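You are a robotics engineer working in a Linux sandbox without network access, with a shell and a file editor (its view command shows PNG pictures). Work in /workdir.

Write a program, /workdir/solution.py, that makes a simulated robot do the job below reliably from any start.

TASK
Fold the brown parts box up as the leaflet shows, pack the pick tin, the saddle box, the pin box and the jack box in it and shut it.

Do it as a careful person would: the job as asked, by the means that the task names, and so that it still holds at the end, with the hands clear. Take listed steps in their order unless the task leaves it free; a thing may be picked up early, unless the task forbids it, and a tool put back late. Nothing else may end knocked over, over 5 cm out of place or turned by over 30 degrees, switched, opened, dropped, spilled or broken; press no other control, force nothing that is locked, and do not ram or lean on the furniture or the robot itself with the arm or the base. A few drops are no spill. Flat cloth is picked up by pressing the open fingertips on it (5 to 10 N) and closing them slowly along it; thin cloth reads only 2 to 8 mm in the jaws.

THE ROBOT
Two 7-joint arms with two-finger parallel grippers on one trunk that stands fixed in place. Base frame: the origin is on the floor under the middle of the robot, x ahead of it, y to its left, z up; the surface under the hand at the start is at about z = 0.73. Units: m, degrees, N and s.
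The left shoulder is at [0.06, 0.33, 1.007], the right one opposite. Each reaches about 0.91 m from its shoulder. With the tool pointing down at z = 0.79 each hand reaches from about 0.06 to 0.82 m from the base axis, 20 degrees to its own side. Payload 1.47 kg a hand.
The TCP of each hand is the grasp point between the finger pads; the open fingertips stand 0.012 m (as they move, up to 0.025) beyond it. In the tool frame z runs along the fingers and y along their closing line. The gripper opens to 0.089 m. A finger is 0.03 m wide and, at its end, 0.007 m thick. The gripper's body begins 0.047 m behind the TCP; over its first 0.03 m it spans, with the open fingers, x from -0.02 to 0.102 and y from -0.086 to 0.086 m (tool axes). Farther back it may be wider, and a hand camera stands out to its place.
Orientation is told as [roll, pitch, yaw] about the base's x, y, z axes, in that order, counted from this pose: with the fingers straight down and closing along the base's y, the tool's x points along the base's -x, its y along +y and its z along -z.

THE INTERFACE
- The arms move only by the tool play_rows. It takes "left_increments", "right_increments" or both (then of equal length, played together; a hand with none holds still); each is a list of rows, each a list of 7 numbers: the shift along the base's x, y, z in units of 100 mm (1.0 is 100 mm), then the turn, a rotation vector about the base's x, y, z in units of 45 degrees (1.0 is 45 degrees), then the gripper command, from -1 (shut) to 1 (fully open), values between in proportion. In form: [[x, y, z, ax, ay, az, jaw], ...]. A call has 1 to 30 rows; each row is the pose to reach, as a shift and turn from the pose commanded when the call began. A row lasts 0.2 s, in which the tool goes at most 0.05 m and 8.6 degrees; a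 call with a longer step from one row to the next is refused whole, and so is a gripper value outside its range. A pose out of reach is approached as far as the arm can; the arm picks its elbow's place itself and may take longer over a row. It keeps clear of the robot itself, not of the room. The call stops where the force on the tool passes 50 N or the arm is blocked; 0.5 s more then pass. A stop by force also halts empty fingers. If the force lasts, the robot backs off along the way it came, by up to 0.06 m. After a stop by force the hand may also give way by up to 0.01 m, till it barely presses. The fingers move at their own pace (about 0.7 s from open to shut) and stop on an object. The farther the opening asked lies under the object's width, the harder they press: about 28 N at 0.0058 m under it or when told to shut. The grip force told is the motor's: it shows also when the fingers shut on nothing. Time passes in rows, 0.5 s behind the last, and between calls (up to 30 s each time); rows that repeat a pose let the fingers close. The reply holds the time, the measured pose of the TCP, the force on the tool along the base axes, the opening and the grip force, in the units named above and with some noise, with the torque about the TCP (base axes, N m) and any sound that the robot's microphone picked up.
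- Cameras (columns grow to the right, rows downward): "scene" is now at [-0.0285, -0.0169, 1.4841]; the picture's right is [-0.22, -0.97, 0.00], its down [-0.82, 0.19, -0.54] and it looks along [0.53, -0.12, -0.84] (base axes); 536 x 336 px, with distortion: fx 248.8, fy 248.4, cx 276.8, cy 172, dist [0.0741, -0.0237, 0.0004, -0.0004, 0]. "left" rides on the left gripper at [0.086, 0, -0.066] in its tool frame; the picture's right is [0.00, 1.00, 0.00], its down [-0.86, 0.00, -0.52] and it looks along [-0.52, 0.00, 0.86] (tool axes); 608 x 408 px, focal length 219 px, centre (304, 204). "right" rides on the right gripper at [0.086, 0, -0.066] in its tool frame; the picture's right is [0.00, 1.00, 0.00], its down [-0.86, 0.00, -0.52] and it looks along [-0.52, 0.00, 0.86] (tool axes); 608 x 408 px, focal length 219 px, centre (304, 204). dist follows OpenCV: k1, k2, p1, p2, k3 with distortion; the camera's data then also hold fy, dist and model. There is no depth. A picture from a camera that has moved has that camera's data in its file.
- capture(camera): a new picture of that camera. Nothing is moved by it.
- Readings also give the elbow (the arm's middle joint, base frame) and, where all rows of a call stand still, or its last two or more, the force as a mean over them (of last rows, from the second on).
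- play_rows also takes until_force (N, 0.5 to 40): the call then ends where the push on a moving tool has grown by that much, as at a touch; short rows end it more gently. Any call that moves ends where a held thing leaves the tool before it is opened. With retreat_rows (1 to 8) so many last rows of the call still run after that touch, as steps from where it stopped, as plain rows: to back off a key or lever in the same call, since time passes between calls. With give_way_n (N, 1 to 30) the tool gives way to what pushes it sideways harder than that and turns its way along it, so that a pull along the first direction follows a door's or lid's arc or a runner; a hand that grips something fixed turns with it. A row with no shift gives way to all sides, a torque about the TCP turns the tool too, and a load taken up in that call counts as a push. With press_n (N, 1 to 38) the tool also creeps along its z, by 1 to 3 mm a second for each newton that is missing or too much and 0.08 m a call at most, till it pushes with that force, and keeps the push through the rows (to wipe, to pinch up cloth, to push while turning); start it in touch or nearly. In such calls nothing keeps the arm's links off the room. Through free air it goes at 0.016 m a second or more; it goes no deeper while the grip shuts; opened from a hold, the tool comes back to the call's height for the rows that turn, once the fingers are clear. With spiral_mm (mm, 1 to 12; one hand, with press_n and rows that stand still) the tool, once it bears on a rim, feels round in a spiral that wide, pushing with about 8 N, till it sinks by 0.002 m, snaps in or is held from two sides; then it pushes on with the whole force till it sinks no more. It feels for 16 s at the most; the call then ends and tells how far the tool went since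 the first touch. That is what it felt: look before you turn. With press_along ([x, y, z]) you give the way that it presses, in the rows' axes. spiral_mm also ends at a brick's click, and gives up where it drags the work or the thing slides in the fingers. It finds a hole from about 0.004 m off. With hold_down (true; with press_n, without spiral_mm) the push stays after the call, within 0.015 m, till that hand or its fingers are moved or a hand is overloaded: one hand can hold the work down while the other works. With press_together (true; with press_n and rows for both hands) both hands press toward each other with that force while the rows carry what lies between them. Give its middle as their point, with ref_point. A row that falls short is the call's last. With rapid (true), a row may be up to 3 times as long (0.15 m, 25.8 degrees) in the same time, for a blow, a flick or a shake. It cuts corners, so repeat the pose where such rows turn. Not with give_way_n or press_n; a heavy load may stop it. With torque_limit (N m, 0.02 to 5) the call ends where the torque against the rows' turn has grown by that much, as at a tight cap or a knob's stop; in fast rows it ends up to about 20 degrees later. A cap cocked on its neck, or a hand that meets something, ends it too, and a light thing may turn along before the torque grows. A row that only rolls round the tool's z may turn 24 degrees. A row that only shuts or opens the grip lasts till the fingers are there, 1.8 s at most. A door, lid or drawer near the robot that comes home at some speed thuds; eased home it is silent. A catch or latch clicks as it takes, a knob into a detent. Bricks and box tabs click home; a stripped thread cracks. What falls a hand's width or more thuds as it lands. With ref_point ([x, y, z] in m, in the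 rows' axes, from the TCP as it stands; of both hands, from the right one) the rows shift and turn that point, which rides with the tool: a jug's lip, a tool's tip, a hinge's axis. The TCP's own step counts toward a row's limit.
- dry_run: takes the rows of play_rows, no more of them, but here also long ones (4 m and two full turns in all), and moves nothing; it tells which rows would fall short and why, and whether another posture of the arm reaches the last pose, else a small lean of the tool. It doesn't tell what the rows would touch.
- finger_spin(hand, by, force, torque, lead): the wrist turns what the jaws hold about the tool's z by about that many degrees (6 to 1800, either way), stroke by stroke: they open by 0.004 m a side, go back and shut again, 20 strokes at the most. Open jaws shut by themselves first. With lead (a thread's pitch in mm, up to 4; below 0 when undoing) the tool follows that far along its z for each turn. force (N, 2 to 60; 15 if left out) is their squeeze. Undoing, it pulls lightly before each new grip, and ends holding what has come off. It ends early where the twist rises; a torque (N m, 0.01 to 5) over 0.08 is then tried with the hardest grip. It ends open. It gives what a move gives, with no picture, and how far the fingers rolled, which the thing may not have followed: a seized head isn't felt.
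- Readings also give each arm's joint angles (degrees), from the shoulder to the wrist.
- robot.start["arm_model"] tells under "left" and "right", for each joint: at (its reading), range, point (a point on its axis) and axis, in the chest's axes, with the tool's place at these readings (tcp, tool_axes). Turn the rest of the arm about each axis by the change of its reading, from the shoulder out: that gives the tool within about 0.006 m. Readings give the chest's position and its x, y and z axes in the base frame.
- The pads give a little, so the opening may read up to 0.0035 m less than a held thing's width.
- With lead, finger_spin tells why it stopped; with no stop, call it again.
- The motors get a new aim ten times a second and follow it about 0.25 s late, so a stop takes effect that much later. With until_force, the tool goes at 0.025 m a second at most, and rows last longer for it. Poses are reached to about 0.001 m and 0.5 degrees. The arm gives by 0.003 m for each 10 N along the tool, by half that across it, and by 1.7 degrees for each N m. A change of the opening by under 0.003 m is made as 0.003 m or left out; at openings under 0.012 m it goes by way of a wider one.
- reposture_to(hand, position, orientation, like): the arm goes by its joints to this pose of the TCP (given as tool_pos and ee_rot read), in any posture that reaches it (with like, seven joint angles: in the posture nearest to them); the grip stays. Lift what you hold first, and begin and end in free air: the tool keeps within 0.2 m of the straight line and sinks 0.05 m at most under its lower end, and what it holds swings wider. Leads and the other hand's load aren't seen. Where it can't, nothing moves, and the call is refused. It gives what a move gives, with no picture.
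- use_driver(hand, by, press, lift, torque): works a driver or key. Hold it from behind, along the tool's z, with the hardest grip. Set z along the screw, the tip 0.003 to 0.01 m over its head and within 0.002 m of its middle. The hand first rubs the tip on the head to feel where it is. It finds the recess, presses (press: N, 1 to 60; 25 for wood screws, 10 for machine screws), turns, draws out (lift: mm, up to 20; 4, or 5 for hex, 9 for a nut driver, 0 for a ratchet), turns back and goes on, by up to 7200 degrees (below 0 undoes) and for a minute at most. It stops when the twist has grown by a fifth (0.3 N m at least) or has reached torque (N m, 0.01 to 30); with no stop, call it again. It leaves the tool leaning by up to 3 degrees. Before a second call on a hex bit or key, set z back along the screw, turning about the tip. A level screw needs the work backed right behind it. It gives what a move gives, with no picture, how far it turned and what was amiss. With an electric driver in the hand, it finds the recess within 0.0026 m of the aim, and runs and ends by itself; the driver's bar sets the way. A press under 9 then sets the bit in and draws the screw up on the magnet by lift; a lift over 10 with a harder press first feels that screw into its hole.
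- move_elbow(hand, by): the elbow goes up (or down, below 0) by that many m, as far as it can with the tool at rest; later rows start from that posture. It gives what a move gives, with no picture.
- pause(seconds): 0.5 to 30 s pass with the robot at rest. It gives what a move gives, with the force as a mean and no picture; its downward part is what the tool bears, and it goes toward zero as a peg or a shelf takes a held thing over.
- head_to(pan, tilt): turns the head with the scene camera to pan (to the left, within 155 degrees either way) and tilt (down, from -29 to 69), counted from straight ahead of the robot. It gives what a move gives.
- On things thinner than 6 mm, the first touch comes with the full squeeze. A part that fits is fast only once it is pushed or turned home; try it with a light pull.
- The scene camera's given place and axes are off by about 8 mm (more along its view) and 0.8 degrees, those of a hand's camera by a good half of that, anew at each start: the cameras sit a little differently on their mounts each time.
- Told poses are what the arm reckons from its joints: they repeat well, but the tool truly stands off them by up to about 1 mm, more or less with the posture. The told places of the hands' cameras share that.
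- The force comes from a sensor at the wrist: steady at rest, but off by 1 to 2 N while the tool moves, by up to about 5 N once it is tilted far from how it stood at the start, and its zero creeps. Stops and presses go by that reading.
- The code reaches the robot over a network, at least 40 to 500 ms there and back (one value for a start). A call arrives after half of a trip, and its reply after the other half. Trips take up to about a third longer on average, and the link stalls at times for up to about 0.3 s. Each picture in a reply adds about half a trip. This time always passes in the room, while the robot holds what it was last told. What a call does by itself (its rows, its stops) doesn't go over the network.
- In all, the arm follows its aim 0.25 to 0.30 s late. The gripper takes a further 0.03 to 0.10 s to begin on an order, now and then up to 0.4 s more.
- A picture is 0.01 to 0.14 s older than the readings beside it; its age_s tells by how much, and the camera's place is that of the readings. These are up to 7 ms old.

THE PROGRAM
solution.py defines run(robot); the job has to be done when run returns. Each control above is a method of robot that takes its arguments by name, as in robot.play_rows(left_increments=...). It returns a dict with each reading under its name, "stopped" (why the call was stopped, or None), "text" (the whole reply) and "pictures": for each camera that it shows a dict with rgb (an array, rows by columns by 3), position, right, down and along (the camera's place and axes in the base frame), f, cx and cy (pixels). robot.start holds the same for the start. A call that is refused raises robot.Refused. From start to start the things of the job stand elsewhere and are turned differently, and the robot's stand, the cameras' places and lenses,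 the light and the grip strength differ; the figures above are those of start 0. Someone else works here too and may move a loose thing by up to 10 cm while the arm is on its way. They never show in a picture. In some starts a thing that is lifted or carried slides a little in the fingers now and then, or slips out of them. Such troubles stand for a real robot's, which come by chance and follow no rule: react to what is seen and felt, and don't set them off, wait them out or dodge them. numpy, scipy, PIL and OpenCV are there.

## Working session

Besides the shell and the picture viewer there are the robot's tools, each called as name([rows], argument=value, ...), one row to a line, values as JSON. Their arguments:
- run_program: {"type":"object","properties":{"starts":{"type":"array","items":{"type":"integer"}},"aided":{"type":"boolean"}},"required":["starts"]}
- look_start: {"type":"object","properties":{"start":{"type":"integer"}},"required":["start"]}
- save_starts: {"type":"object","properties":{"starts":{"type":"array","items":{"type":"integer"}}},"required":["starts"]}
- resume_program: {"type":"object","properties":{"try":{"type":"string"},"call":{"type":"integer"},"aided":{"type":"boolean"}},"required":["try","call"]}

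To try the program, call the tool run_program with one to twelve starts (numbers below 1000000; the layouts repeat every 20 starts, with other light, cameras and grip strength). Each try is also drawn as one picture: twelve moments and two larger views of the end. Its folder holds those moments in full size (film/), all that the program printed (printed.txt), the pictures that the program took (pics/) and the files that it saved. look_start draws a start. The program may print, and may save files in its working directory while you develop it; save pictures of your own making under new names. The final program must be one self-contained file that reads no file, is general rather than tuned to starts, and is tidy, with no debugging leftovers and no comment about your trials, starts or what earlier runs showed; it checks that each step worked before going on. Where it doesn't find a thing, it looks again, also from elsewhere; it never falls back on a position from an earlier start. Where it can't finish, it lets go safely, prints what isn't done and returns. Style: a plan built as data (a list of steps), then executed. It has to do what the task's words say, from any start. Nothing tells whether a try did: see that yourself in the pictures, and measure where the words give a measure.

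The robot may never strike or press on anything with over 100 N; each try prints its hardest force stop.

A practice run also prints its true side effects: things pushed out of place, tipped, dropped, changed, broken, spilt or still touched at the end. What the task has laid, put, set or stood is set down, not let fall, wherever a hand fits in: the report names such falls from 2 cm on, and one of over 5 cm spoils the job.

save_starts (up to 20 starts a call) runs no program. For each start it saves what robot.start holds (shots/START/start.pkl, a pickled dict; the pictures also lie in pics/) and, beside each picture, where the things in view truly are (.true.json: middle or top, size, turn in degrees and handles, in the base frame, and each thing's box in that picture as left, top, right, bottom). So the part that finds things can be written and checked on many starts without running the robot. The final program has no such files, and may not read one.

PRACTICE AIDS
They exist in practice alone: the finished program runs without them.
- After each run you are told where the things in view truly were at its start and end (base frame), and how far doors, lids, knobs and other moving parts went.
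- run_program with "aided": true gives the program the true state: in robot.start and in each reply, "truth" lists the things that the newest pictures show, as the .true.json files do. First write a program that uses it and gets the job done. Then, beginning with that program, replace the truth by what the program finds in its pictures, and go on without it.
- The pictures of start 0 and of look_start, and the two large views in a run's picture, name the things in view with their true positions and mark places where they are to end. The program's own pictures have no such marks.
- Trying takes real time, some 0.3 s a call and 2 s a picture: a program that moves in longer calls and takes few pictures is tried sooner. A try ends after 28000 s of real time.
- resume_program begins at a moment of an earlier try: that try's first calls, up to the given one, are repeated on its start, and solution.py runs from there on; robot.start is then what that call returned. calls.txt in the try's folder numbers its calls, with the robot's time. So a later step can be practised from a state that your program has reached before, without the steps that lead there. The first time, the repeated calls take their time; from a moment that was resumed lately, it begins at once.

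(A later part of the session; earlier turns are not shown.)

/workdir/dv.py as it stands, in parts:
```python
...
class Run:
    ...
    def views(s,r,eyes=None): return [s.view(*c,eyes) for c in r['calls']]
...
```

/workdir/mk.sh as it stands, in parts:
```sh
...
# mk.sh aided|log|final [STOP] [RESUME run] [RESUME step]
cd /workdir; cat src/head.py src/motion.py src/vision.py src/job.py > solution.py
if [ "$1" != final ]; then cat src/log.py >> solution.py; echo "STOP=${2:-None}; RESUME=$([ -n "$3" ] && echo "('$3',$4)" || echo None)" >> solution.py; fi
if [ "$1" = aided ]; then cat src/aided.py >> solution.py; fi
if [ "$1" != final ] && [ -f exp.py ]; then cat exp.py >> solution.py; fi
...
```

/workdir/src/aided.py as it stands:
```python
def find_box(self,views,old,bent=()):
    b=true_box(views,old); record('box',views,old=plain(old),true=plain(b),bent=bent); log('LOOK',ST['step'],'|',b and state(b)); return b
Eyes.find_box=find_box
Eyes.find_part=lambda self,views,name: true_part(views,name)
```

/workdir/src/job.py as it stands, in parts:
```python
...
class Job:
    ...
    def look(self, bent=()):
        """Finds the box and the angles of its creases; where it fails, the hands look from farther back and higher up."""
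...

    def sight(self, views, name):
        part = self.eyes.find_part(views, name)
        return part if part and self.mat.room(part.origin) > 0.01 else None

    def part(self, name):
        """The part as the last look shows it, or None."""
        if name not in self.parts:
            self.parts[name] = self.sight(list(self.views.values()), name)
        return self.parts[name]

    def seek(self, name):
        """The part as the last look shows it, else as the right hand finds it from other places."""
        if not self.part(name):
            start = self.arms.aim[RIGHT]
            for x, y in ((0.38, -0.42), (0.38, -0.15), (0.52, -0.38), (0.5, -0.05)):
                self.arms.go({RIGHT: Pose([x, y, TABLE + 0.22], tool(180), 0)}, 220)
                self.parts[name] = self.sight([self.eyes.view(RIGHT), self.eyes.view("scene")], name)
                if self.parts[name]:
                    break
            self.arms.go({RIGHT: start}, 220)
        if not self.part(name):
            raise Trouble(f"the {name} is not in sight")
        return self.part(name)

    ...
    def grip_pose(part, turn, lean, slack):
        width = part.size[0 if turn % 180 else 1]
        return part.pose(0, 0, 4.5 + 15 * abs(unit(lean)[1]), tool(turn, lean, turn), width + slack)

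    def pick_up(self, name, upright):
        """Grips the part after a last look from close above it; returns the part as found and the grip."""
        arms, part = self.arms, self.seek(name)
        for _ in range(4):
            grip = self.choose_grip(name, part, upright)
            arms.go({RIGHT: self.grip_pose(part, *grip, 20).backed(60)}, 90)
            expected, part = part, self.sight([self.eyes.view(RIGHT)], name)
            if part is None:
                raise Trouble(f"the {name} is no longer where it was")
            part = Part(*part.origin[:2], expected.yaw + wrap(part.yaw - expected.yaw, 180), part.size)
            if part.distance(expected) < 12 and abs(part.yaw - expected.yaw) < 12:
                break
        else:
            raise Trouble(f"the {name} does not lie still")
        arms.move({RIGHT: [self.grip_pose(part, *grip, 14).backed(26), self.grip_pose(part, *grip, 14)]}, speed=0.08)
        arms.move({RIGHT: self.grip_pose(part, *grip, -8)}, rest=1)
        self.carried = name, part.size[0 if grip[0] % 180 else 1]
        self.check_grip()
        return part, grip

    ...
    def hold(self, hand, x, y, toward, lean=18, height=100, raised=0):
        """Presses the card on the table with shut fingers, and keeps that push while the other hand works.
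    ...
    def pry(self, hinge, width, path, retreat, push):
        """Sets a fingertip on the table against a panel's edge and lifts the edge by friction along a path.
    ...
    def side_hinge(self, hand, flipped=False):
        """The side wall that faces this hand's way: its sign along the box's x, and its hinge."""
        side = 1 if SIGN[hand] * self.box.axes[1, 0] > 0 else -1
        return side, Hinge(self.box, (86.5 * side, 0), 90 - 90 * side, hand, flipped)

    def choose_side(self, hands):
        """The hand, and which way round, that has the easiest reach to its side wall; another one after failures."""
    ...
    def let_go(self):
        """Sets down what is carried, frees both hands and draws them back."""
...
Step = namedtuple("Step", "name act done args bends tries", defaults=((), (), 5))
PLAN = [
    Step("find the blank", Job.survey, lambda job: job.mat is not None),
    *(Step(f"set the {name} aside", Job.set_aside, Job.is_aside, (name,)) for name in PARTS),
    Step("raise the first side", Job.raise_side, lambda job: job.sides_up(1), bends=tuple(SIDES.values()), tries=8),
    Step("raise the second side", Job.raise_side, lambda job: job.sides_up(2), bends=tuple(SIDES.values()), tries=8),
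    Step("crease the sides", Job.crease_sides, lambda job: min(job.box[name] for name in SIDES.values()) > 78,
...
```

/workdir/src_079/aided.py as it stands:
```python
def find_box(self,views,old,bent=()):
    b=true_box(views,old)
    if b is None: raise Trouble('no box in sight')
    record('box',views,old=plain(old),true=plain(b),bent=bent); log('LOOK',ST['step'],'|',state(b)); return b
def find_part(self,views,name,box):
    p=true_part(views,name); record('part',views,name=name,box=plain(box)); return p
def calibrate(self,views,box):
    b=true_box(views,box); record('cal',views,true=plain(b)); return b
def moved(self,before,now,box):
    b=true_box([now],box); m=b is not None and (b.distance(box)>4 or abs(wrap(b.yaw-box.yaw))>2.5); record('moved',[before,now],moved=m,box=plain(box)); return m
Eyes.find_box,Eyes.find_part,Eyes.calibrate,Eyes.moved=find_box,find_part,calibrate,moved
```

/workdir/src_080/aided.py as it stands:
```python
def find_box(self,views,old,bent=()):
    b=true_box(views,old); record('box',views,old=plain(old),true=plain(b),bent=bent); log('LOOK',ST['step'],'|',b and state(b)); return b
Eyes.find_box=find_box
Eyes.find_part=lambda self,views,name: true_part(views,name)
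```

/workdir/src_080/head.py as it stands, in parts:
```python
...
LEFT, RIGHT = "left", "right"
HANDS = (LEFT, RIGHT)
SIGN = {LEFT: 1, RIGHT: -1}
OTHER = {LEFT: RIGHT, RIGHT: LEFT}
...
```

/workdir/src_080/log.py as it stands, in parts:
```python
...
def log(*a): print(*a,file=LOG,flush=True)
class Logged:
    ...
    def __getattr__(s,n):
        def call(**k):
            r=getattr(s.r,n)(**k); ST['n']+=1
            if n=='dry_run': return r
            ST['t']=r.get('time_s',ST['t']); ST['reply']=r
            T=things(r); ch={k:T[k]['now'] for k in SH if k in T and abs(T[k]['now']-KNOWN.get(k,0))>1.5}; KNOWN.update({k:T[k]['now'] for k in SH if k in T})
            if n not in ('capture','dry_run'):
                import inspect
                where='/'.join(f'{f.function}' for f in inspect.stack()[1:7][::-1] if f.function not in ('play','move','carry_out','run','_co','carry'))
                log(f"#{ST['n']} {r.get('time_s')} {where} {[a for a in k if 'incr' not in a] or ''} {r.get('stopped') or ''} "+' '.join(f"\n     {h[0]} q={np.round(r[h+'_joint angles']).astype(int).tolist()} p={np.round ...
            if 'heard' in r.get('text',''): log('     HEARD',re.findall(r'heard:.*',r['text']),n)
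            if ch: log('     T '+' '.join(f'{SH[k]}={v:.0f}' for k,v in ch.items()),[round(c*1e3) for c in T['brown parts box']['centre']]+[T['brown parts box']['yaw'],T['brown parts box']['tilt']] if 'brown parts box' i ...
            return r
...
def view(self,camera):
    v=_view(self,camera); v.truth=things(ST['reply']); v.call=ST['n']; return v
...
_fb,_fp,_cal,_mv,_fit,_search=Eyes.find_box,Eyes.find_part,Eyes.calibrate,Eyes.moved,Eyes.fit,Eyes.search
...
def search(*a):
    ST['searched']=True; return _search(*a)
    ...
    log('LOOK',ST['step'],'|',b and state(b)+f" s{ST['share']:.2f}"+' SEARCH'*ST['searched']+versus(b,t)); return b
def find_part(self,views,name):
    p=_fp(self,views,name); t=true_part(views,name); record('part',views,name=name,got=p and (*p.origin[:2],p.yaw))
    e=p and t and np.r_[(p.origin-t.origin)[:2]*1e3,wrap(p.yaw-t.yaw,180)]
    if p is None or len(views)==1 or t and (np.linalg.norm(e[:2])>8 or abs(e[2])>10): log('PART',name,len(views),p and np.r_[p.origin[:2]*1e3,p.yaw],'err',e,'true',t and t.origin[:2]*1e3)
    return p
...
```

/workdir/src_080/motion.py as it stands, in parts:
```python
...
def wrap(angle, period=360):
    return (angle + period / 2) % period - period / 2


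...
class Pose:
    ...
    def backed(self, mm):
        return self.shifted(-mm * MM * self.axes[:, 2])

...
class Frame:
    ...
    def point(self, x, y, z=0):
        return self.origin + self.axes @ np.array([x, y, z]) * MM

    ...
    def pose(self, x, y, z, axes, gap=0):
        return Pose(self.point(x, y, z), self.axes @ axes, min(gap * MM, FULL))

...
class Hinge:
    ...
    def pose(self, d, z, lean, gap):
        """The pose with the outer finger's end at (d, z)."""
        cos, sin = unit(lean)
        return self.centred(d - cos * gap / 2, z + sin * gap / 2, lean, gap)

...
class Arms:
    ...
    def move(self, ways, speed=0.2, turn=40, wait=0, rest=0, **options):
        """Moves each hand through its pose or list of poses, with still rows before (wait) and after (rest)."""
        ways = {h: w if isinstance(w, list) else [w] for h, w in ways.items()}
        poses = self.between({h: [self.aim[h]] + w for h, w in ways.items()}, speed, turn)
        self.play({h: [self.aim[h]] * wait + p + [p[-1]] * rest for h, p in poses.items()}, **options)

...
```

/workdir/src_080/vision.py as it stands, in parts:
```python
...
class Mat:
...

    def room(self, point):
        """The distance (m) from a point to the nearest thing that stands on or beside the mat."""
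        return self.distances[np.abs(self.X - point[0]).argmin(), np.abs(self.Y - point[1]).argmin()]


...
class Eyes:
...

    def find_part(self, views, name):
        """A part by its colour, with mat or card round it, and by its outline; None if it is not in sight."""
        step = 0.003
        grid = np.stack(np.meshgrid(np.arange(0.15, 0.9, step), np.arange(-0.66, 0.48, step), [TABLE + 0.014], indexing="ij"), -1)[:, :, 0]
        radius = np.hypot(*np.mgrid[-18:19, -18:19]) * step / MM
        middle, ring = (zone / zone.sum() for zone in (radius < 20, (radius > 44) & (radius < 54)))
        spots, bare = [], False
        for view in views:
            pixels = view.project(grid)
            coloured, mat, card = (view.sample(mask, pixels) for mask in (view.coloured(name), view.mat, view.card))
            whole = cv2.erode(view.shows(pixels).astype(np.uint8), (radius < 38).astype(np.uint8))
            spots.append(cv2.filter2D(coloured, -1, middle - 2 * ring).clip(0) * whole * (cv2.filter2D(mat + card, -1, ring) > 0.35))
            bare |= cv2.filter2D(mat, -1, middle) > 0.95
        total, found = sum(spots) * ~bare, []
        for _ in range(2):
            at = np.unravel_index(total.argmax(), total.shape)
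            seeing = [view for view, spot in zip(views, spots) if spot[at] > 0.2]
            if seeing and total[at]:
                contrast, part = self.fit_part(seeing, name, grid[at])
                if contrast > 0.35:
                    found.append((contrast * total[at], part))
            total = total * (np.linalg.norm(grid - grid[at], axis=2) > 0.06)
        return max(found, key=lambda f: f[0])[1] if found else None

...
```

```bash
cd /workdir && cat > t16.py <<'E'
import glob,re
rows=[]
for f in sorted(glob.glob('runs/0[78]*/log.txt')):
    L=open(f).read().split('\n'); hold=None
    for i,l in enumerate(L):
        if 'hold_down' in l: hold=L[i+1].strip()
        if re.match(r'#.*raise_side/lift/pry \[.press_n',l):
            q=re.search(r'q=(\[.*?\])',L[i-1] if 'q=' in L[i-1] else L[i-2]).group(1); after=re.search(r'q=(\[.*?\])',L[i+1]).group(1)
            rows.append((eval(q)[5],'STOP' if 'limit at' in l else 'ok  ',f[5:-8],q,after if 'limit' not in l else '',hold[:36],re.search(r'f=\[.*?\]',hold).group(0)))
for r in sorted(rows): print(*r[1:])
E
python3 t16.py
```

```text
STOP 077_start2 [5, 6, 17, 157, -15, 9, -71]  r q=[40, 43, 5, 96, 19, 29, 117] p=[ f=[-3.4, -3.2, 27.2]
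ok   074_start2 [-4, 7, 26, 156, -22, 10, 115] [17, 6, -5, 152, -86, -2, 172] r q=[41, 42, 2, 96, 24, 30, 113] p=[ f=[-4.5, -4.6, 27.9]
ok   074_start2 [-6, 6, 27, 157, -21, 10, 114] [16, 6, -4, 152, -88, -3, 173] r q=[40, 43, 4, 96, 20, 30, 116] p=[ f=[-5.1, -4.9, 29.2]
ok   075_start2 [-3, 7, 26, 155, -24, 10, 119] [16, 6, -1, 152, -85, -1, 172] r q=[44, 41, -1, 98, 28, 30, 110] p= f=[-2.9, -1.9, 26.7]
ok   075_start2 [-5, 6, 26, 156, -20, 10, 114] [16, 6, -5, 152, -89, -3, 174] r q=[40, 43, 5, 96, 19, 30, 117] p=[ f=[-4.0, -3.9, 25.8]
ok   075_start2 [-5, 7, 27, 156, -23, 10, 116] [17, 9, -4, 147, -88, -2, 175] r q=[41, 42, 2, 97, 24, 30, 113] p=[ f=[-4.8, -3.5, 25.7]
ok   077_start2 [8, 7, 13, 155, -12, 10, -74] [93, 35, -80, 160, -49, -39, -28] r q=[41, 44, 2, 93, 23, 32, 114] p=[ f=[-4.0, -2.7, 26.3]
STOP 077_start10 [9, 11, 14, 149, -7, 11, 90]  r q=[40, 42, -1, 97, 28, 32, 106] p= f=[-4.7, -5.2, 26.8]
STOP 078_start10 [11, 11, 12, 150, -5, 11, 88]  r q=[35, 47, 2, 84, 22, 49, 77] p=[5 f=[-2.4, -3.7, 26.9]
STOP 078_start10 [13, 12, 10, 148, -5, 11, -92]  r q=[34, 50, 3, 80, 20, 51, 77] p=[5 f=[-3.0, -4.3, 26.4]
STOP 078_start10 [4, 10, 18, 151, -11, 11, 92]  r q=[35, 46, 2, 86, 22, 48, 77] p=[5 f=[-1.6, -2.7, 25.9]
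STOP 078_start10 [5, 11, 17, 149, -9, 11, 90]  r q=[34, 48, 3, 83, 21, 50, 77] p=[5 f=[-3.8, -4.9, 27.0]
ok   074_start2 [-3, 8, 25, 155, -23, 11, 118] [17, 6, -3, 152, -84, -2, 172] r q=[42, 42, 0, 97, 26, 30, 111] p=[ f=[-6.2, -5.5, 29.3]
ok   075_start2 [-2, 8, 26, 154, -25, 11, 121] [17, 6, -1, 151, -86, 0, 175] r q=[44, 40, -2, 100, 30, 30, 108] p f=[-3.1, -2.4, 26.7]
ok   075_start2 [-3, 7, 26, 155, -22, 11, 117] [17, 6, -3, 152, -85, -2, 172] r q=[42, 42, 0, 97, 26, 30, 112] p=[ f=[-4.6, -3.8, 26.2]
STOP 077_start10 [14, 12, 9, 148, -3, 12, 86]  r q=[41, 43, -3, 95, 30, 34, 105] p= f=[-4.8, -4.8, 27.6]
STOP 077_start10 [3, 11, 19, 150, -12, 12, 93]  r q=[39, 40, 0, 99, 27, 31, 107] p=[ f=[-4.8, -5.9, 26.6]
STOP 077_start10 [2, 14, 18, 145, -12, 13, -88]  r q=[41, 44, -4, 92, 31, 35, 104] p= f=[-3.5, -4.1, 27.1]
STOP 077_start10 [6, 13, 16, 146, -12, 13, -88]  r q=[41, 43, -4, 94, 30, 34, 104] p= f=[-3.0, -3.5, 26.5]
ok   078_start10 [11, 13, 12, 146, -7, 13, -91] [8, 10, 13, 159, -7, -23, -92] r q=[34, 50, 2, 78, 20, 52, 77] p=[5 f=[-3.6, -4.1, 26.7]
STOP 077_start10 [-2, 16, 22, 144, -17, 14, -84]  r q=[42, 45, -7, 90, 32, 37, 103] p= f=[-3.7, -4.7, 26.5]
STOP 074_start4 [1, 8, 1, 152, 23, 15, 24]  r q=[49, 57, -3, 69, 22, 41, 123] p= f=[-7.0, -7.8, 28.4]
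ok   077_start4 [2, 8, 0, 152, 24, 15, 23] [-11, 0, 9, 152, 85, 25, -37] r q=[49, 57, -3, 70, 22, 41, 123] p= f=[-5.1, -4.7, 26.0]
ok   078_start8 [3, 2, 31, 160, 23, 15, 11] [-1, -7, 26, 160, 75, 35, -42] r q=[18, 17, 32, 146, 25, 6, 113] p= f=[0.2, 0.9, 25.8]
STOP 074_start4 [-5, 9, 6, 150, 20, 16, 27]  r q=[49, 58, -4, 68, 23, 42, 122] p= f=[-5.2, -6.5, 27.3]
ok   074_start4 [-2, 9, 4, 150, 20, 16, 27] [-18, 2, 16, 151, 85, 24, -35] r q=[49, 59, -4, 66, 23, 43, 122] p= f=[-6.6, -7.4, 28.2]
ok   075_start4 [2, 8, 0, 151, 23, 16, 24] [-10, 0, 9, 153, 85, 24, -36] r q=[49, 58, -3, 69, 21, 41, 124] p= f=[-5.5, -6.0, 25.5]
STOP 080_start0 [6, 13, 25, 146, 7, 18, 24]  l q=[16, 18, 24, 140, 30, 13, 99] p= f=[-0.2, -0.7, 25.7]
ok   080_start0 [9, 13, 22, 145, 7, 18, 25] [-22, 8, 50, 146, 66, 26, -32] l q=[19, 18, 21, 140, 33, 14, 96] p= f=[-0.3, -0.5, 25.6]
ok   080_start3 [5, 9, 22, 150, 13, 18, 15] [-12, 3, 33, 150, 67, 33, -38] r q=[21, 21, 23, 137, 25, 12, 108] p f=[-1.8, 0.2, 27.5]
ok   077_start6 [14, 10, 12, 148, 17, 19, 11] [-2, 4, 22, 147, 66, 34, -38] r q=[22, 22, 21, 135, 25, 13, 106] p f=[-1.5, -0.1, 26.5]
ok   078_start18 [15, 11, 11, 146, 17, 20, 11] [-2, 5, 21, 146, 64, 34, -37] r q=[17, 24, 25, 133, 18, 13, 111] p f=[-1.8, -1.3, 27.3]
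ok   083_start21 [15, 12, 10, 144, 16, 20, 11] [-3, 7, 22, 144, 63, 33, -36] r q=[16, 24, 25, 133, 16, 13, 113] p f=[-0.1, 0.7, 27.8]
ok   083_start31 [22, 14, 9, 142, 16, 20, 16] [1, 9, 25, 143, 66, 30, -33] l q=[8, 21, 29, 138, 20, 13, 105] p= f=[-0.6, -0.7, 25.9]
ok   083_start32 [9, 12, 16, 145, 13, 20, 12] [-11, 6, 30, 145, 62, 33, -36] r q=[13, 24, 28, 133, 10, 13, 117] p f=[-2.1, -0.5, 25.8]
ok   083_start33 [17, 15, 13, 141, 12, 20, 20] [-8, 10, 34, 143, 64, 28, -32] l q=[8, 21, 29, 137, 18, 13, 106] p= f=[0.7, 0.4, 26.3]
STOP 083_start27 [21, 16, 9, 139, 14, 21, 16]  l q=[10, 22, 26, 136, 21, 15, 104] p f=[-1.5, -1.3, 26.4]
ok   083_start27 [21, 16, 9, 139, 14, 21, 18] [-4, 11, 29, 141, 63, 29, -31] l q=[12, 21, 24, 136, 25, 14, 100] p f=[-1.1, -0.6, 27.8]
ok   078_start16 [8, 16, 15, 140, 10, 22, 13] [-16, 12, 34, 140, 56, 32, -32] r q=[22, 26, 17, 127, 22, 17, 106] p f=[-1.0, -1.2, 26.3]
ok   078_start15 [17, 18, 11, 136, 11, 23, 17] [-9, 14, 33, 138, 57, 29, -28] l q=[15, 23, 20, 132, 25, 16, 100] p f=[-1.2, 0.2, 26.3]
ok   077_start4 [21, 20, 6, 132, 15, 24, 14] [-3, 16, 25, 134, 57, 31, -29] l q=[21, 25, 13, 127, 29, 20, 96] p= f=[-2.6, -0.2, 25.8]
STOP 074_start9 [39, 30, 14, 118, -16, 25, 102]  l q=[-13, 14, 24, 142, 31, 23, 72] p f=[0.5, -1.9, 28.4]
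ok   074_start4 [22, 20, 5, 132, 14, 25, 14] [-2, 16, 24, 134, 56, 31, -28] l q=[21, 25, 14, 127, 28, 20, 97] p= f=[-1.5, -0.7, 28.4]
ok   074_start9 [45, 30, 8, 117, -10, 25, 97] [55, 25, -4, 133, -13, -13, 102] l q=[-10, 14, 20, 142, 32, 24, 70] p f=[0.6, -0.3, 28.3]
ok   075_start4 [21, 20, 6, 132, 14, 25, 14] [-3, 16, 25, 134, 56, 31, -28] l q=[21, 25, 14, 127, 28, 20, 97] p= f=[-1.0, -1.5, 26.4]
ok   078_start10 [19, 20, 8, 132, 13, 25, 15] [-7, 17, 29, 134, 55, 30, -28] l q=[22, 25, 13, 127, 28, 20, 96] p= f=[-1.6, -0.1, 26.5]
ok   074_start2 [24, 22, 2, 128, 16, 26, 12] [0, 18, 21, 130, 55, 32, -26] l q=[26, 26, 7, 123, 31, 24, 94] p=[ f=[-3.6, 0.9, 29.4]
ok   074_start9 [6, 21, 14, 131, 7, 26, 13] [-21, 19, 36, 132, 46, 31, -26] r q=[4, 35, 31, 118, -5, 21, 124] p= f=[-2.6, -1.6, 27.8]
ok   077_start2 [19, 23, 6, 128, 12, 26, 15] [-7, 19, 28, 130, 52, 30, -25] l q=[29, 27, 4, 122, 34, 24, 92] p=[ f=[-2.5, 0.1, 27.0]
ok   078_start15 [-14, 16, 6, 138, 16, 27, -14] [-29, 14, 12, 133, 44, 48, -43] r q=[48, 58, 3, 68, 14, 40, 130] p=[ f=[-4.8, -6.3, 25.8]
ok   080_start0 [25, 18, 1, 134, 18, 27, -4] [7, 14, 11, 133, 50, 42, -36] r q=[7, 23, 31, 135, 12, 13, 113] p= f=[-1.1, -0.4, 27.0]
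ok   080_start3 [27, 31, 23, 118, -12, 27, 55] [-5, 36, 53, 130, 1, 5, 33] l q=[-12, 4, 26, 156, 45, 22, 62] p= f=[0.3, 0.9, 26.0]
ok   083_start31 [0, 13, -2, 140, 20, 28, -26] [-13, 13, 1, 132, 41, 54, -49] r q=[48, 43, 4, 96, 20, 27, 124] p=[ f=[-2.6, -1.3, 25.4]
ok   083_start33 [5, 26, 8, 120, 8, 37, -27] [-10, 29, 16, 109, 26, 61, -43] r q=[34, 34, 10, 113, 17, 19, 124] p f=[-2.2, -2.7, 27.2]
ok   078_start18 [24, 29, 9, 115, 7, 38, -19] [8, 32, 20, 108, 26, 58, -37] l q=[7, 15, 33, 149, 24, 2, 124] p=[ f=[-0.7, -1.1, 24.2]
ok   078_start8 [34, 34, 9, 109, 6, 39, -8] [15, 35, 23, 105, 27, 52, -27] l q=[-16, 5, 51, 158, 64, 7, 80] p=[ f=[1.7, 0.5, 25.2]
ok   083_start21 [18, 33, 9, 109, 7, 39, -10] [0, 34, 21, 104, 28, 53, -29] l q=[20, 24, 13, 129, 30, 18, 98] p= f=[-1.0, -0.8, 27.3]
ok   078_start16 [11, 44, 30, 97, -18, 42, 26] [-9, 49, 49, 102, -2, 38, 6] l q=[0, 18, 17, 137, 32, 23, 76] p=[ f=[0.0, -0.7, 26.3]
ok   083_start27 [2, 36, 6, 104, 7, 43, -20] [-13, 38, 16, 95, 25, 62, -34] r q=[39, 48, -2, 85, 26, 37, 109] p= f=[-5.0, -3.3, 25.7]
ok   083_start32 [31, 43, 16, 94, -3, 43, 13] [11, 44, 34, 97, 17, 43, -7] l q=[-7, 8, 20, 151, 44, 20, 68] p=[ f=[0.4, -2.5, 25.6]
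ok   077_start6 [19, 51, 17, 79, -6, 55, -19] [10, 59, 27, 63, 8, 77, -28] l q=[12, 22, 13, 131, 30, 22, 86] p= f=[-1.7, 0.3, 27.4]
```

```bash
cd /workdir && python3 - <<'E'
s=open('src/vision.py').read()
s=s.replace('''    def room(self, point):
        """The distance (m) from a point to the nearest thing that stands on or beside the mat."""
        return self.distances[np.abs(self.X - point[0]).argmin(), np.abs(self.Y - point[1]).argmin()]
''','''    def room(self, points):
        """The distance (m) from each point to the nearest thing that stands on or beside the mat."""
        cells = np.round((points[..., :2] - (self.X[0], self.Y[0])) / self.STEP).astype(int).clip(0, np.array(self.distances.shape) - 1)
        return self.distances[cells[..., 0], cells[..., 1]]
''')
s=s.replace('''    def find_part(self, views, name):
        """A part by its colour, with mat or card round it, and by its outline; None if it is not in sight."""''','''    def find_part(self, views, name, mat=None):
        """A part by its colour, with mat or card round it, and by its outline; None if it is not in sight."""''')
s=s.replace('''        spots, bare = [], False
''','''        spots, ruled_out = [], mat.room(grid) < 0.012 if mat else False
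''')
s=s.replace('''            coloured, mat, card = (view''','''            coloured, green, card = (view''').replace("cv2.filter2D(mat + card, -1, ring)","cv2.filter2D(green + card, -1, ring)").replace("bare |= cv2.filter2D(mat, -1, middle) > 0.95","ruled_out |= cv2.filter2D(green, -1, middle) > 0.95").replace("sum(spots) * ~bare","sum(spots) * ~ruled_out")
open('src/vision.py','w').write(s)
s=open('src/job.py').read()
s=s.replace('''    def sight(self, views, name):
        part = self.eyes.find_part(views, name)
        return part if part and self.mat.room(part.origin) > 0.01 else None

''','')
s=s.replace("self.sight(list(self.views.values()), name)","self.eyes.find_part(list(self.views.values()), name, self.mat)")
s=s.replace('self.sight([self.eyes.view(RIGHT), self.eyes.view("scene")], name)','self.eyes.find_part([self.eyes.view(RIGHT), self.eyes.view("scene")], name, self.mat)')
s=s.replace("self.sight([self.eyes.view(RIGHT)], name)","self.eyes.find_part([self.eyes.view(RIGHT)], name, self.mat)")
s=s.replace('''        arms.move({RIGHT: [self.grip_pose(part, *grip, 14).backed(26), self.grip_pose(part, *grip, 14)]}, speed=0.08)
''','''        arms.move({RIGHT: self.grip_pose(part, *grip, 14).backed(22)}, speed=0.08)
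        arms.move({RIGHT: self.grip_pose(part, *grip, 14)}, speed=0.025, until_force=10)
''')
open('src/job.py','w').write(s)
s=open('src/log.py').read()
s=s.replace("def find_part(self,views,name):\n    p=_fp(self,views,name)","def find_part(self,views,name,mat=None):\n    p=_fp(self,views,name,mat)")
s=s.replace("or n=='pause' or","or n=='pause' or 'press_n' in k or")
open('src/log.py','w').write(s)
s=open('src/aided.py').read()
s=s.replace("self,views,name:","self,views,name,mat=None:")+"Eyes.moved=staticmethod(lambda *a: False)\n"
open('src/aided.py','w').write(s)
E
grep "^==" runs/078_start10/log.txt | head -7; python3 -c "
import pickle; d=pickle.load(open('runs/078_start10/step05.pkl','rb')); print(d['box'],d['eyes'].keys(),d['mat'].keys())"
cat > exp.py <<'E'
def experiment(self):
    arms=self.arms
    for label,path in (('lean',[(-1.1,10.3,15.6),(-2,14,18)]),('flat',[(-1.1,10.3,9),(-2,14,9)]),('short',[(-0.3,3.5,11.2)]),('flat',[(-1.1,10.3,9),(-2,14,9)]),('lean',[(-1.1,10.3,15.6),(-2,14,18)])):
        log('EXP',label); box=self.box; hand,flipped=LEFT,False
        if label=='lean': hand,flipped=self.choose_side(HANDS)
        else: flipped=ST['flipped']
        ST['flipped']=flipped
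        side,hinge=self.side_hinge(hand,flipped); away=90+90*side
        try:
            self.hold(OTHER[hand],0,0,away+np.clip(wrap(-90*SIGN[hand]-box.yaw-away),-25,25))
            self.pry(hinge,49.5,path,[hinge.pose(65,12,9,50)],14)
        except Trouble as t: log('EXP trouble',t); self.let_go()
        self.look()
PLAN[5]=Step('exp',experiment,lambda job: job.acted,tries=1)
E
./mk.sh aided 6 078_start10 5
```

```text
== find the blank (after call 0)
== set the saddle box aside (after call 24)
== set the pin box aside (after call 38)
== set the pick tin aside (after call 51)
== set the jack box aside (after call 65)
== raise the first side (after call 79)
== raise the second side (after call 190)
(np.float64(0.5272682831286216), np.float64(0.10128820236749526), np.float64(-30.214697080187335), {'left side': -0.0, 'right side': -0.0, 'left front ear': -0.0, 'right front ear': -0.0, 'left back ear': -0.0, 'front wall': -0.0, 'wall top': 0.0, 'inner wall': 0.0, 'back wall': -0.1, 'lid': 0.1, 'left lid wing': 0.0, 'right lid wing': 0.0, 'lid flap': -0.0, 'tray': 0, 'right back ear': -0.0}) dict_keys([]) dict_keys(['near', 'distances', 'far'])
```

```bash
cd /workdir && cat exp.py && cat mk.sh && wc -l src/*.py solution.py && ls runs | tail -8
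```

```text
def experiment(self):
    arms=self.arms
    for label,path in (('lean',[(-1.1,10.3,15.6),(-2,14,18)]),('flat',[(-1.1,10.3,9),(-2,14,9)]),('short',[(-0.3,3.5,11.2)]),('flat',[(-1.1,10.3,9),(-2,14,9)]),('lean',[(-1.1,10.3,15.6),(-2,14,18)])):
        log('EXP',label); box=self.box; hand,flipped=LEFT,False
        if label=='lean': hand,flipped=self.choose_side(HANDS)
        else: flipped=ST['flipped']
        ST['flipped']=flipped
        side,hinge=self.side_hinge(hand,flipped); away=90+90*side
        try:
            self.hold(OTHER[hand],0,0,away+np.clip(wrap(-90*SIGN[hand]-box.yaw-away),-25,25))
            self.pry(hinge,49.5,path,[hinge.pose(65,12,9,50)],14)
        except Trouble as t: log('EXP trouble',t); self.let_go()
        self.look()
PLAN[5]=Step('exp',experiment,lambda job: job.acted,tries=1)
#!/bin/bash
# mk.sh aided|log|final [STOP] [RESUME run] [RESUME step]
cd /workdir; cat src/head.py src/motion.py src/vision.py src/job.py > solution.py
if [ "$1" != final ]; then cat src/log.py >> solution.py; echo "STOP=${2:-None}; RESUME=$([ -n "$3" ] && echo "('$3',$4)" || echo None)" >> solution.py; fi
if [ "$1" = aided ]; then cat src/aided.py >> solution.py; fi
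if [ "$1" != final ] && [ -f exp.py ]; then cat exp.py >> solution.py; fi
python3 -m py_compile solution.py
     5 src/aided.py
    33 src/head.py
   663 src/job.py
   102 src/log.py
   293 src/motion.py
   485 src/vision.py
  1596 solution.py
  3177 total
081_start0
082_start3
083_start21
083_start25
083_start27
083_start31
083_start32
083_start33
```

```bash
cd /workdir && cat src/head.py src/motion.py
```

```text
"""Folds the parts box as its leaflet shows, packs the four parts and shuts the lid.

The job is the list PLAN at the end of this file. Each step has a test, made on what the cameras and the
fingers report, and is repeated until that test holds. Points in the base frame are in m; points in a Frame
or at a Hinge are in mm; angles are in degrees.
"""
import re
from collections import namedtuple
from functools import cached_property
from itertools import product

import cv2
import numpy as np
from scipy.spatial.transform import Rotation as Rot

MM = 1e-3
TABLE = 0.73
LEFT, RIGHT = "left", "right"
HANDS = (LEFT, RIGHT)
SIGN = {LEFT: 1, RIGHT: -1}
OTHER = {LEFT: RIGHT, RIGHT: LEFT}
UP = np.array([0.0, 0.0, 1.0])
DOWN = np.diag([-1.0, 1.0, -1.0])
FULL = 0.0889

# Length, width and height of each part, and its place in the box.
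PARTS = {"saddle box": (58, 34, 17), "pin box": (52, 36, 16), "pick tin": (56, 38, 16), "jack box": (54, 40, 18)}
SLOTS = {"saddle box": (-36, 28), "pin box": (38, 28), "pick tin": (37, -22), "jack box": (-38, -22)}


class Trouble(Exception):
    """Something did not go as planned; the step is begun again after a new look."""


# ---------------------------------------------------------------- geometry

def rot(axis, angle):
    return Rot.from_euler(axis, angle, degrees=True).as_matrix()


def unit(angle):
    return np.array([np.cos(np.radians(angle)), np.sin(np.radians(angle))])


def bearing(vector):
    return np.degrees(np.arctan2(vector[1], vector[0]))


def wrap(angle, period=360):
    return (angle + period / 2) % period - period / 2


def tool(yaw, lean=0, toward=0):
    """Axes of a tool that points down, is turned by yaw and leans its body toward a bearing."""
    return rot("z", toward) @ rot("y", lean) @ rot("z", yaw - toward) @ DOWN


def tip_length(gap):
    """How far the fingers' ends stand beyond the TCP at this opening."""
    return np.sqrt(0.055 ** 2 - (0.03547 - (FULL - gap) / 2) ** 2) - 0.03004


class Pose:
    """A hand's pose: the point between the fingers' ends, the tool's axes and the opening."""

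    def __init__(self, tip, axes, gap):
        self.tip, self.axes, self.gap = np.array(tip, float), np.array(axes, float), float(gap)

    @property
    def tcp(self):
        return self.tip - self.axes[:, 2] * tip_length(self.gap)

    def shifted(self, by):
        return Pose(self.tip + by, self.axes, self.gap)

    def backed(self, mm):
        return self.shifted(-mm * MM * self.axes[:, 2])

    def opened(self, mm):
        return Pose(self.tip, self.axes, min(mm * MM, FULL))

    def swung(self, point, axis, angle):
        turn = Rot.from_rotvec(np.radians(angle) * np.asarray(axis)).as_matrix()
        return Pose(point + turn @ (self.tip - point), turn @ self.axes, self.gap)

    def toward(self, other, part):
        turn = Rot.from_rotvec(part * Rot.from_matrix(other.axes @ self.axes.T).as_rotvec()).as_matrix()
        return Pose(self.tip + part * (other.tip - self.tip), turn @ self.axes, self.gap + part * (other.gap - self.gap))


class Frame:
    """A place and a turn on the table."""

    def __init__(self, x, y, yaw):
        self.origin, self.yaw, self.axes = np.array([x, y, TABLE]), yaw, rot("z", yaw)

    def point(self, x, y, z=0):
        return self.origin + self.axes @ np.array([x, y, z]) * MM

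    def local(self, point):
        return (point - self.origin) @ self.axes / MM

    def pose(self, x, y, z, axes, gap=0):
        return Pose(self.point(x, y, z), self.axes @ axes, min(gap * MM, FULL))

    def distance(self, other):
        return np.linalg.norm(self.origin - other.origin) / MM


class Hinge:
    """A crease as one hand works on it: d runs outward from the crease, z up from the table.

    The fingers close across the crease, and the hand leans outward.
    """

    def __init__(self, frame, at, outward, hand, flipped=False):
        self.origin, self.hand, self.sign = frame.point(*at), hand, SIGN[hand] * (-1 if flipped else 1)
        self.out = frame.axes @ np.r_[unit(outward), 0]

    def centred(self, d, z, lean, gap=0):
        """The pose with the middle between the fingers' ends at (d, z)."""
        cos, sin = unit(lean)
        along, across = -(sin * self.out + cos * UP), self.sign * (sin * UP - cos * self.out)
        return Pose(self.origin + (d * self.out + z * UP) * MM, np.c_[np.cross(across, along), across, along], gap * MM)

    def pose(self, d, z, lean, gap):
        """The pose with the outer finger's end at (d, z)."""
        cos, sin = unit(lean)
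        return self.centred(d - cos * gap / 2, z + sin * gap / 2, lean, gap)

    def spanning(self, inner, outer):
        """The pose with the two fingers' ends at these points."""
        span = np.subtract(inner, outer)
        return self.pose(*outer, 180 - bearing(span) % 360, np.hypot(*span))

    def under(self, angle, radius, lean, gap=24):
        """The outer finger bears the panel, raised to this angle, from below."""
        return self.pose(*(radius * unit(angle) + 1.5 * unit(angle - 90) + (0, 1.5)), lean, gap)

    def astride(self, angle, gap, radius=22):
        """The fingers lie along both faces of the panel, raised to this angle."""
        return self.centred(*(radius * unit(angle) + (0, 1.5)), 90 - angle, gap)

    def outer_finger(self, pose):
        """(d, z) of the outer finger's end in this pose."""
        end = (pose.tip - self.sign * pose.axes[:, 1] * pose.gap / 2 - self.origin) / MM
        return np.array([end @ self.out, end[2]])


# ---------------------------------------------------------------- the arms

class Chain:
    """One arm's kinematics, in the base frame."""

    def __init__(self, model, chest, chest_axes):
        self.zero, self.limits = np.radians(model["at"]), np.radians(model["range"])
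        self.points = chest + np.array(model["point"]) @ chest_axes
        self.spin = np.array(model["axis"]) @ chest_axes
        self.spin /= np.linalg.norm(self.spin, axis=1)[:, None]
        self.tcp = chest + np.array(model["tcp"]) @ chest_axes
        self.axes = Rot.from_matrix((np.array(model["tool_axes"]) @ chest_axes).T).as_matrix()
        self.shoulder = self.points[0]

    def forward(self, q):
        turns = Rot.from_rotvec(self.spin * (q - self.zero)[:, None]).as_matrix()
        r, t, points, spins = np.eye(3), np.zeros(3), [], []
        for turn, point, spin in zip(turns, self.points, self.spin):
            points.append(r @ point + t)
            spins.append(r @ spin)
            r, t = r @ turn, t + r @ (point - turn @ point)
        return r @ self.tcp + t, r @ self.axes, np.array(points), np.array(spins)

    def solve(self, pose, q, rest):
        """Joint angles near q that reach the pose, drawn toward the rest posture; None if there are none."""
        weight = np.array([0.3, 0.3, 1.0, 0.0, 0.3, 0.1, 0.02])
        for step in range(60):
            tcp, axes, points, spins = self.forward(q)
            error = np.r_[pose.tcp - tcp, 0.3 * Rot.from_matrix(pose.axes @ axes.T).as_rotvec()]
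            if step > 20 and np.linalg.norm(error) < 5e-4:
                return q
            jacobian = np.vstack([np.cross(spins, tcp - points).T, 0.3 * spins.T])
            inverse = jacobian.T @ np.linalg.inv(jacobian @ jacobian.T + 1e-4 * np.eye(6))
            change = inverse @ error + (step < 20) * 0.5 * (np.eye(7) - inverse @ jacobian) @ (weight * (rest - q))
            change *= min(1.0, 0.4 / (np.abs(change).max() + 1e-9))
            q = np.clip(q + change, self.limits[:, 0] + 0.1, self.limits[:, 1] - 0.1)
        return None

    def posture(self, pose):
        """Joint angles with the elbow up, the forearm unrolled and the last joint near its middle, or None."""
        wrist = pose.tcp - 0.25 * pose.axes[:, 2] - self.shoulder
        rest = np.radians([bearing(wrist) * self.spin[0, 2], 15, 0, 115, 0, 60, 0])
        found = [self.solve(pose, np.r_[rest[:6], roll], rest) for roll in (0, 2, -2)]
        found = [q for q in found if q is not None]
        weight = np.array([0.3, 0.3, 1, 0, 0.5, 0.1, 0.1])
        return np.degrees(min(found, key=lambda q: weight @ (q - rest) ** 2)) if found else None

    def ease(self, pose):
        """How far (degrees) the posture for a pose is from a stretched or folded elbow and from a straight wrist."""
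        q = self.posture(pose)
        return -90 if q is None else min(q[3] - 30, 176 - q[3], q[5] + 10)

    def reaches(self, pose):
        """Whether the pose is reached with the elbow still bent and room left in the last joint."""
        q = self.posture(pose)
        return q is not None and q[3] > 50 and abs(q[6]) < 155


class Arms:
    """Moves the hands through poses and keeps track of what they were last told."""

    def __init__(self, robot):
        self.robot, self.last, self.clicks = robot, robot.start, 0
        chest, chest_axes = np.array(self.last["chest position"]), np.array(self.last["chest axes"])
        self.chain = {h: Chain(self.last["arm_model"][h], chest, chest_axes) for h in HANDS}
        self.aim = {h: self.measured(h) for h in HANDS}

    def measured(self, hand, gap=None):
        axes = Rot.from_euler("xyz", self.last[hand + "_ee_rot"], degrees=True).as_matrix() @ DOWN
        gap = np.clip(self.last[hand + "_opening"], 0, FULL) if gap is None else gap
        return Pose(np.array(self.last[hand + "_tool_pos"]) + axes[:, 2] * tip_length(gap), axes, gap)

    def force(self, hand):
        return np.array(self.last[hand + "_ft_force"])

    def opening(self, hand):
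        return self.last[hand + "_opening"] / MM

    def note(self, reply):
        self.last = reply
        self.clicks += "".join(re.findall(r"heard:.*", reply["text"])).count("click")

    def pause(self, seconds):
        self.note(self.robot.pause(seconds=seconds))

    def settle(self, *hands):
        """Takes the measured poses as the aims, as the robot does after a stop."""
        for hand in hands:
            self.aim[hand] = self.measured(hand, self.aim[hand].gap)

    def rows(self, hand, poses):
        base = self.aim[hand]
        return [np.r_[(p.tcp - base.tcp) * 10, Rot.from_matrix(p.axes @ base.axes.T).as_rotvec(degrees=True) / 45,
                      np.clip(2 * p.gap / FULL - 1, -1, 1)].tolist() for p in poses]

    def play(self, poses, carrying=False, **options):
        """Plays one pose a row. Card that slides off a fingertip is no loss unless the hand is carrying it."""
        while len(next(iter(poses.values()))):
            part, poses = {h: p[:30] for h, p in poses.items()}, {h: p[30:] for h, p in poses.items()}
            self.note(self.robot.play_rows(**{h + "_increments": self.rows(h, p) for h, p in part.items()}, **options))
            self.aim.update({h: p[-1] for h, p in part.items()})
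            why = self.last["stopped"] or next((key for key in self.last if "out of reach" in key), None)
            if why or options:
                self.settle(*(HANDS if self.last["stopped"] else part))
            if why and (carrying or options or "left the tool" not in why):
                raise Trouble(why)
            if why:
                row = int(re.search(r"row (\d+)", why).group(1))
                rest = {h: p[min(row, len(p) - 1):] + poses[h] for h, p in part.items()}
                lead = self.between({h: [self.aim[h], p[0]] for h, p in rest.items()}, 0.1, 30)
                poses = {h: lead[h] + p[1:] for h, p in rest.items()}

    @staticmethod
    def between(ways, speed, turn):
        """Rows along the hands' waypoints, within a speed (m/s) and a rate of turn (degrees/s)."""
        poses = {h: [] for h in ways}
        for i in range(len(next(iter(ways.values()))) - 1):
            seconds = max(max(np.linalg.norm(b.tcp - a.tcp) / speed, np.linalg.norm(b.tip - a.tip) / speed,
                              np.degrees(Rot.from_matrix(b.axes @ a.axes.T).magnitude()) / turn, abs(b.gap - a.gap) / 0.1)
                          for a, b in (w[i:i + 2] for w in ways.values()))
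            count = int(np.ceil(seconds / 0.2 - 1e-6))
            for h, w in ways.items():
                poses[h] += [w[i].toward(w[i + 1], (k + 1) / count) for k in range(count)]
        return {h: p or [ways[h][-1]] for h, p in poses.items()}

    def move(self, ways, speed=0.2, turn=40, wait=0, rest=0, **options):
        """Moves each hand through its pose or list of poses, with still rows before (wait) and after (rest)."""
        ways = {h: w if isinstance(w, list) else [w] for h, w in ways.items()}
        poses = self.between({h: [self.aim[h]] + w for h, w in ways.items()}, speed, turn)
        self.play({h: [self.aim[h]] * wait + p + [p[-1]] * rest for h, p in poses.items()}, **options)

    def lower(self, hand, height):
        """Goes straight down to a height, or until the hand or its load touches something."""
        pose = self.aim[hand]
        poses = self.between({hand: [pose, pose.shifted((height - pose.tip[2]) * UP)]}, 0.025, 40)[hand][:30]
        self.note(self.robot.play_rows(**{hand + "_increments": self.rows(hand, poses)}, until_force=6))
        self.settle(*(HANDS if self.last["stopped"] else [hand]))

    @staticmethod
    def turn_of(hand, axes):
        """The tool's turn about the vertical, counted within the range that this arm's wrist has."""
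        _, _, z, w = Rot.from_matrix(axes @ DOWN).as_quat()
        middle = 130 * SIGN[hand]
        return middle + wrap(np.degrees(2 * np.arctan2(z, w)) - middle)

    def way(self, hand, pose, height):
        """Waypoints up to a height (mm), across with the wrist turning the way that it can, and down to the pose."""
        high = [Pose([*p.tip[:2], max(p.tip[2], TABLE + height * MM)], p.axes, p.gap) for p in (self.aim[hand], pose)]
        turns = [self.turn_of(hand, p.axes) for p in high]
        leans = [Pose(p.tip, p.axes @ DOWN @ rot("z", -t), p.gap) for p, t in zip(high, turns)]
        way = []
        for part in np.linspace(0, 1, 5):
            p = leans[0].toward(leans[1], part)
            way.append(Pose(p.tip, p.axes @ rot("z", np.interp(part, (0, 1), turns)) @ DOWN, p.gap))
        return way + [high[1].toward(pose, 0.85), pose]

    def go(self, poses, height=100, **options):
        self.move({h: self.way(h, p, height) for h, p in poses.items()}, speed=0.22, turn=42, **options)

    def could_go(self, hand, poses):
        """Whether the robot expects to reach each of these poses in turn, from where the hand is now."""
        rows = self.rows(hand, self.way(hand, poses[0], 100) + poses[1:])
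        return "fall short" not in self.robot.dry_run(**{hand + "_increments": rows})["text"]

    def straighten(self, hand, pose):
        """Brings the arm by its joints to the pose, in its usual posture, unless it stands so already."""
        like = self.chain[hand].posture(pose)
        if like is None or np.abs(like - self.last[hand + "_joint angles"]).max() < 12:
            return
        tcp = Pose(pose.tip, pose.axes, self.aim[hand].gap).tcp
        angles = Rot.from_matrix(pose.axes @ DOWN).as_euler("xyz", degrees=True)
        try:
            self.note(self.robot.reposture_to(hand=hand, position=tcp.tolist(), orientation=angles.tolist(), like=like.tolist()))
        except self.robot.Refused:
            return
        self.settle(hand)
```

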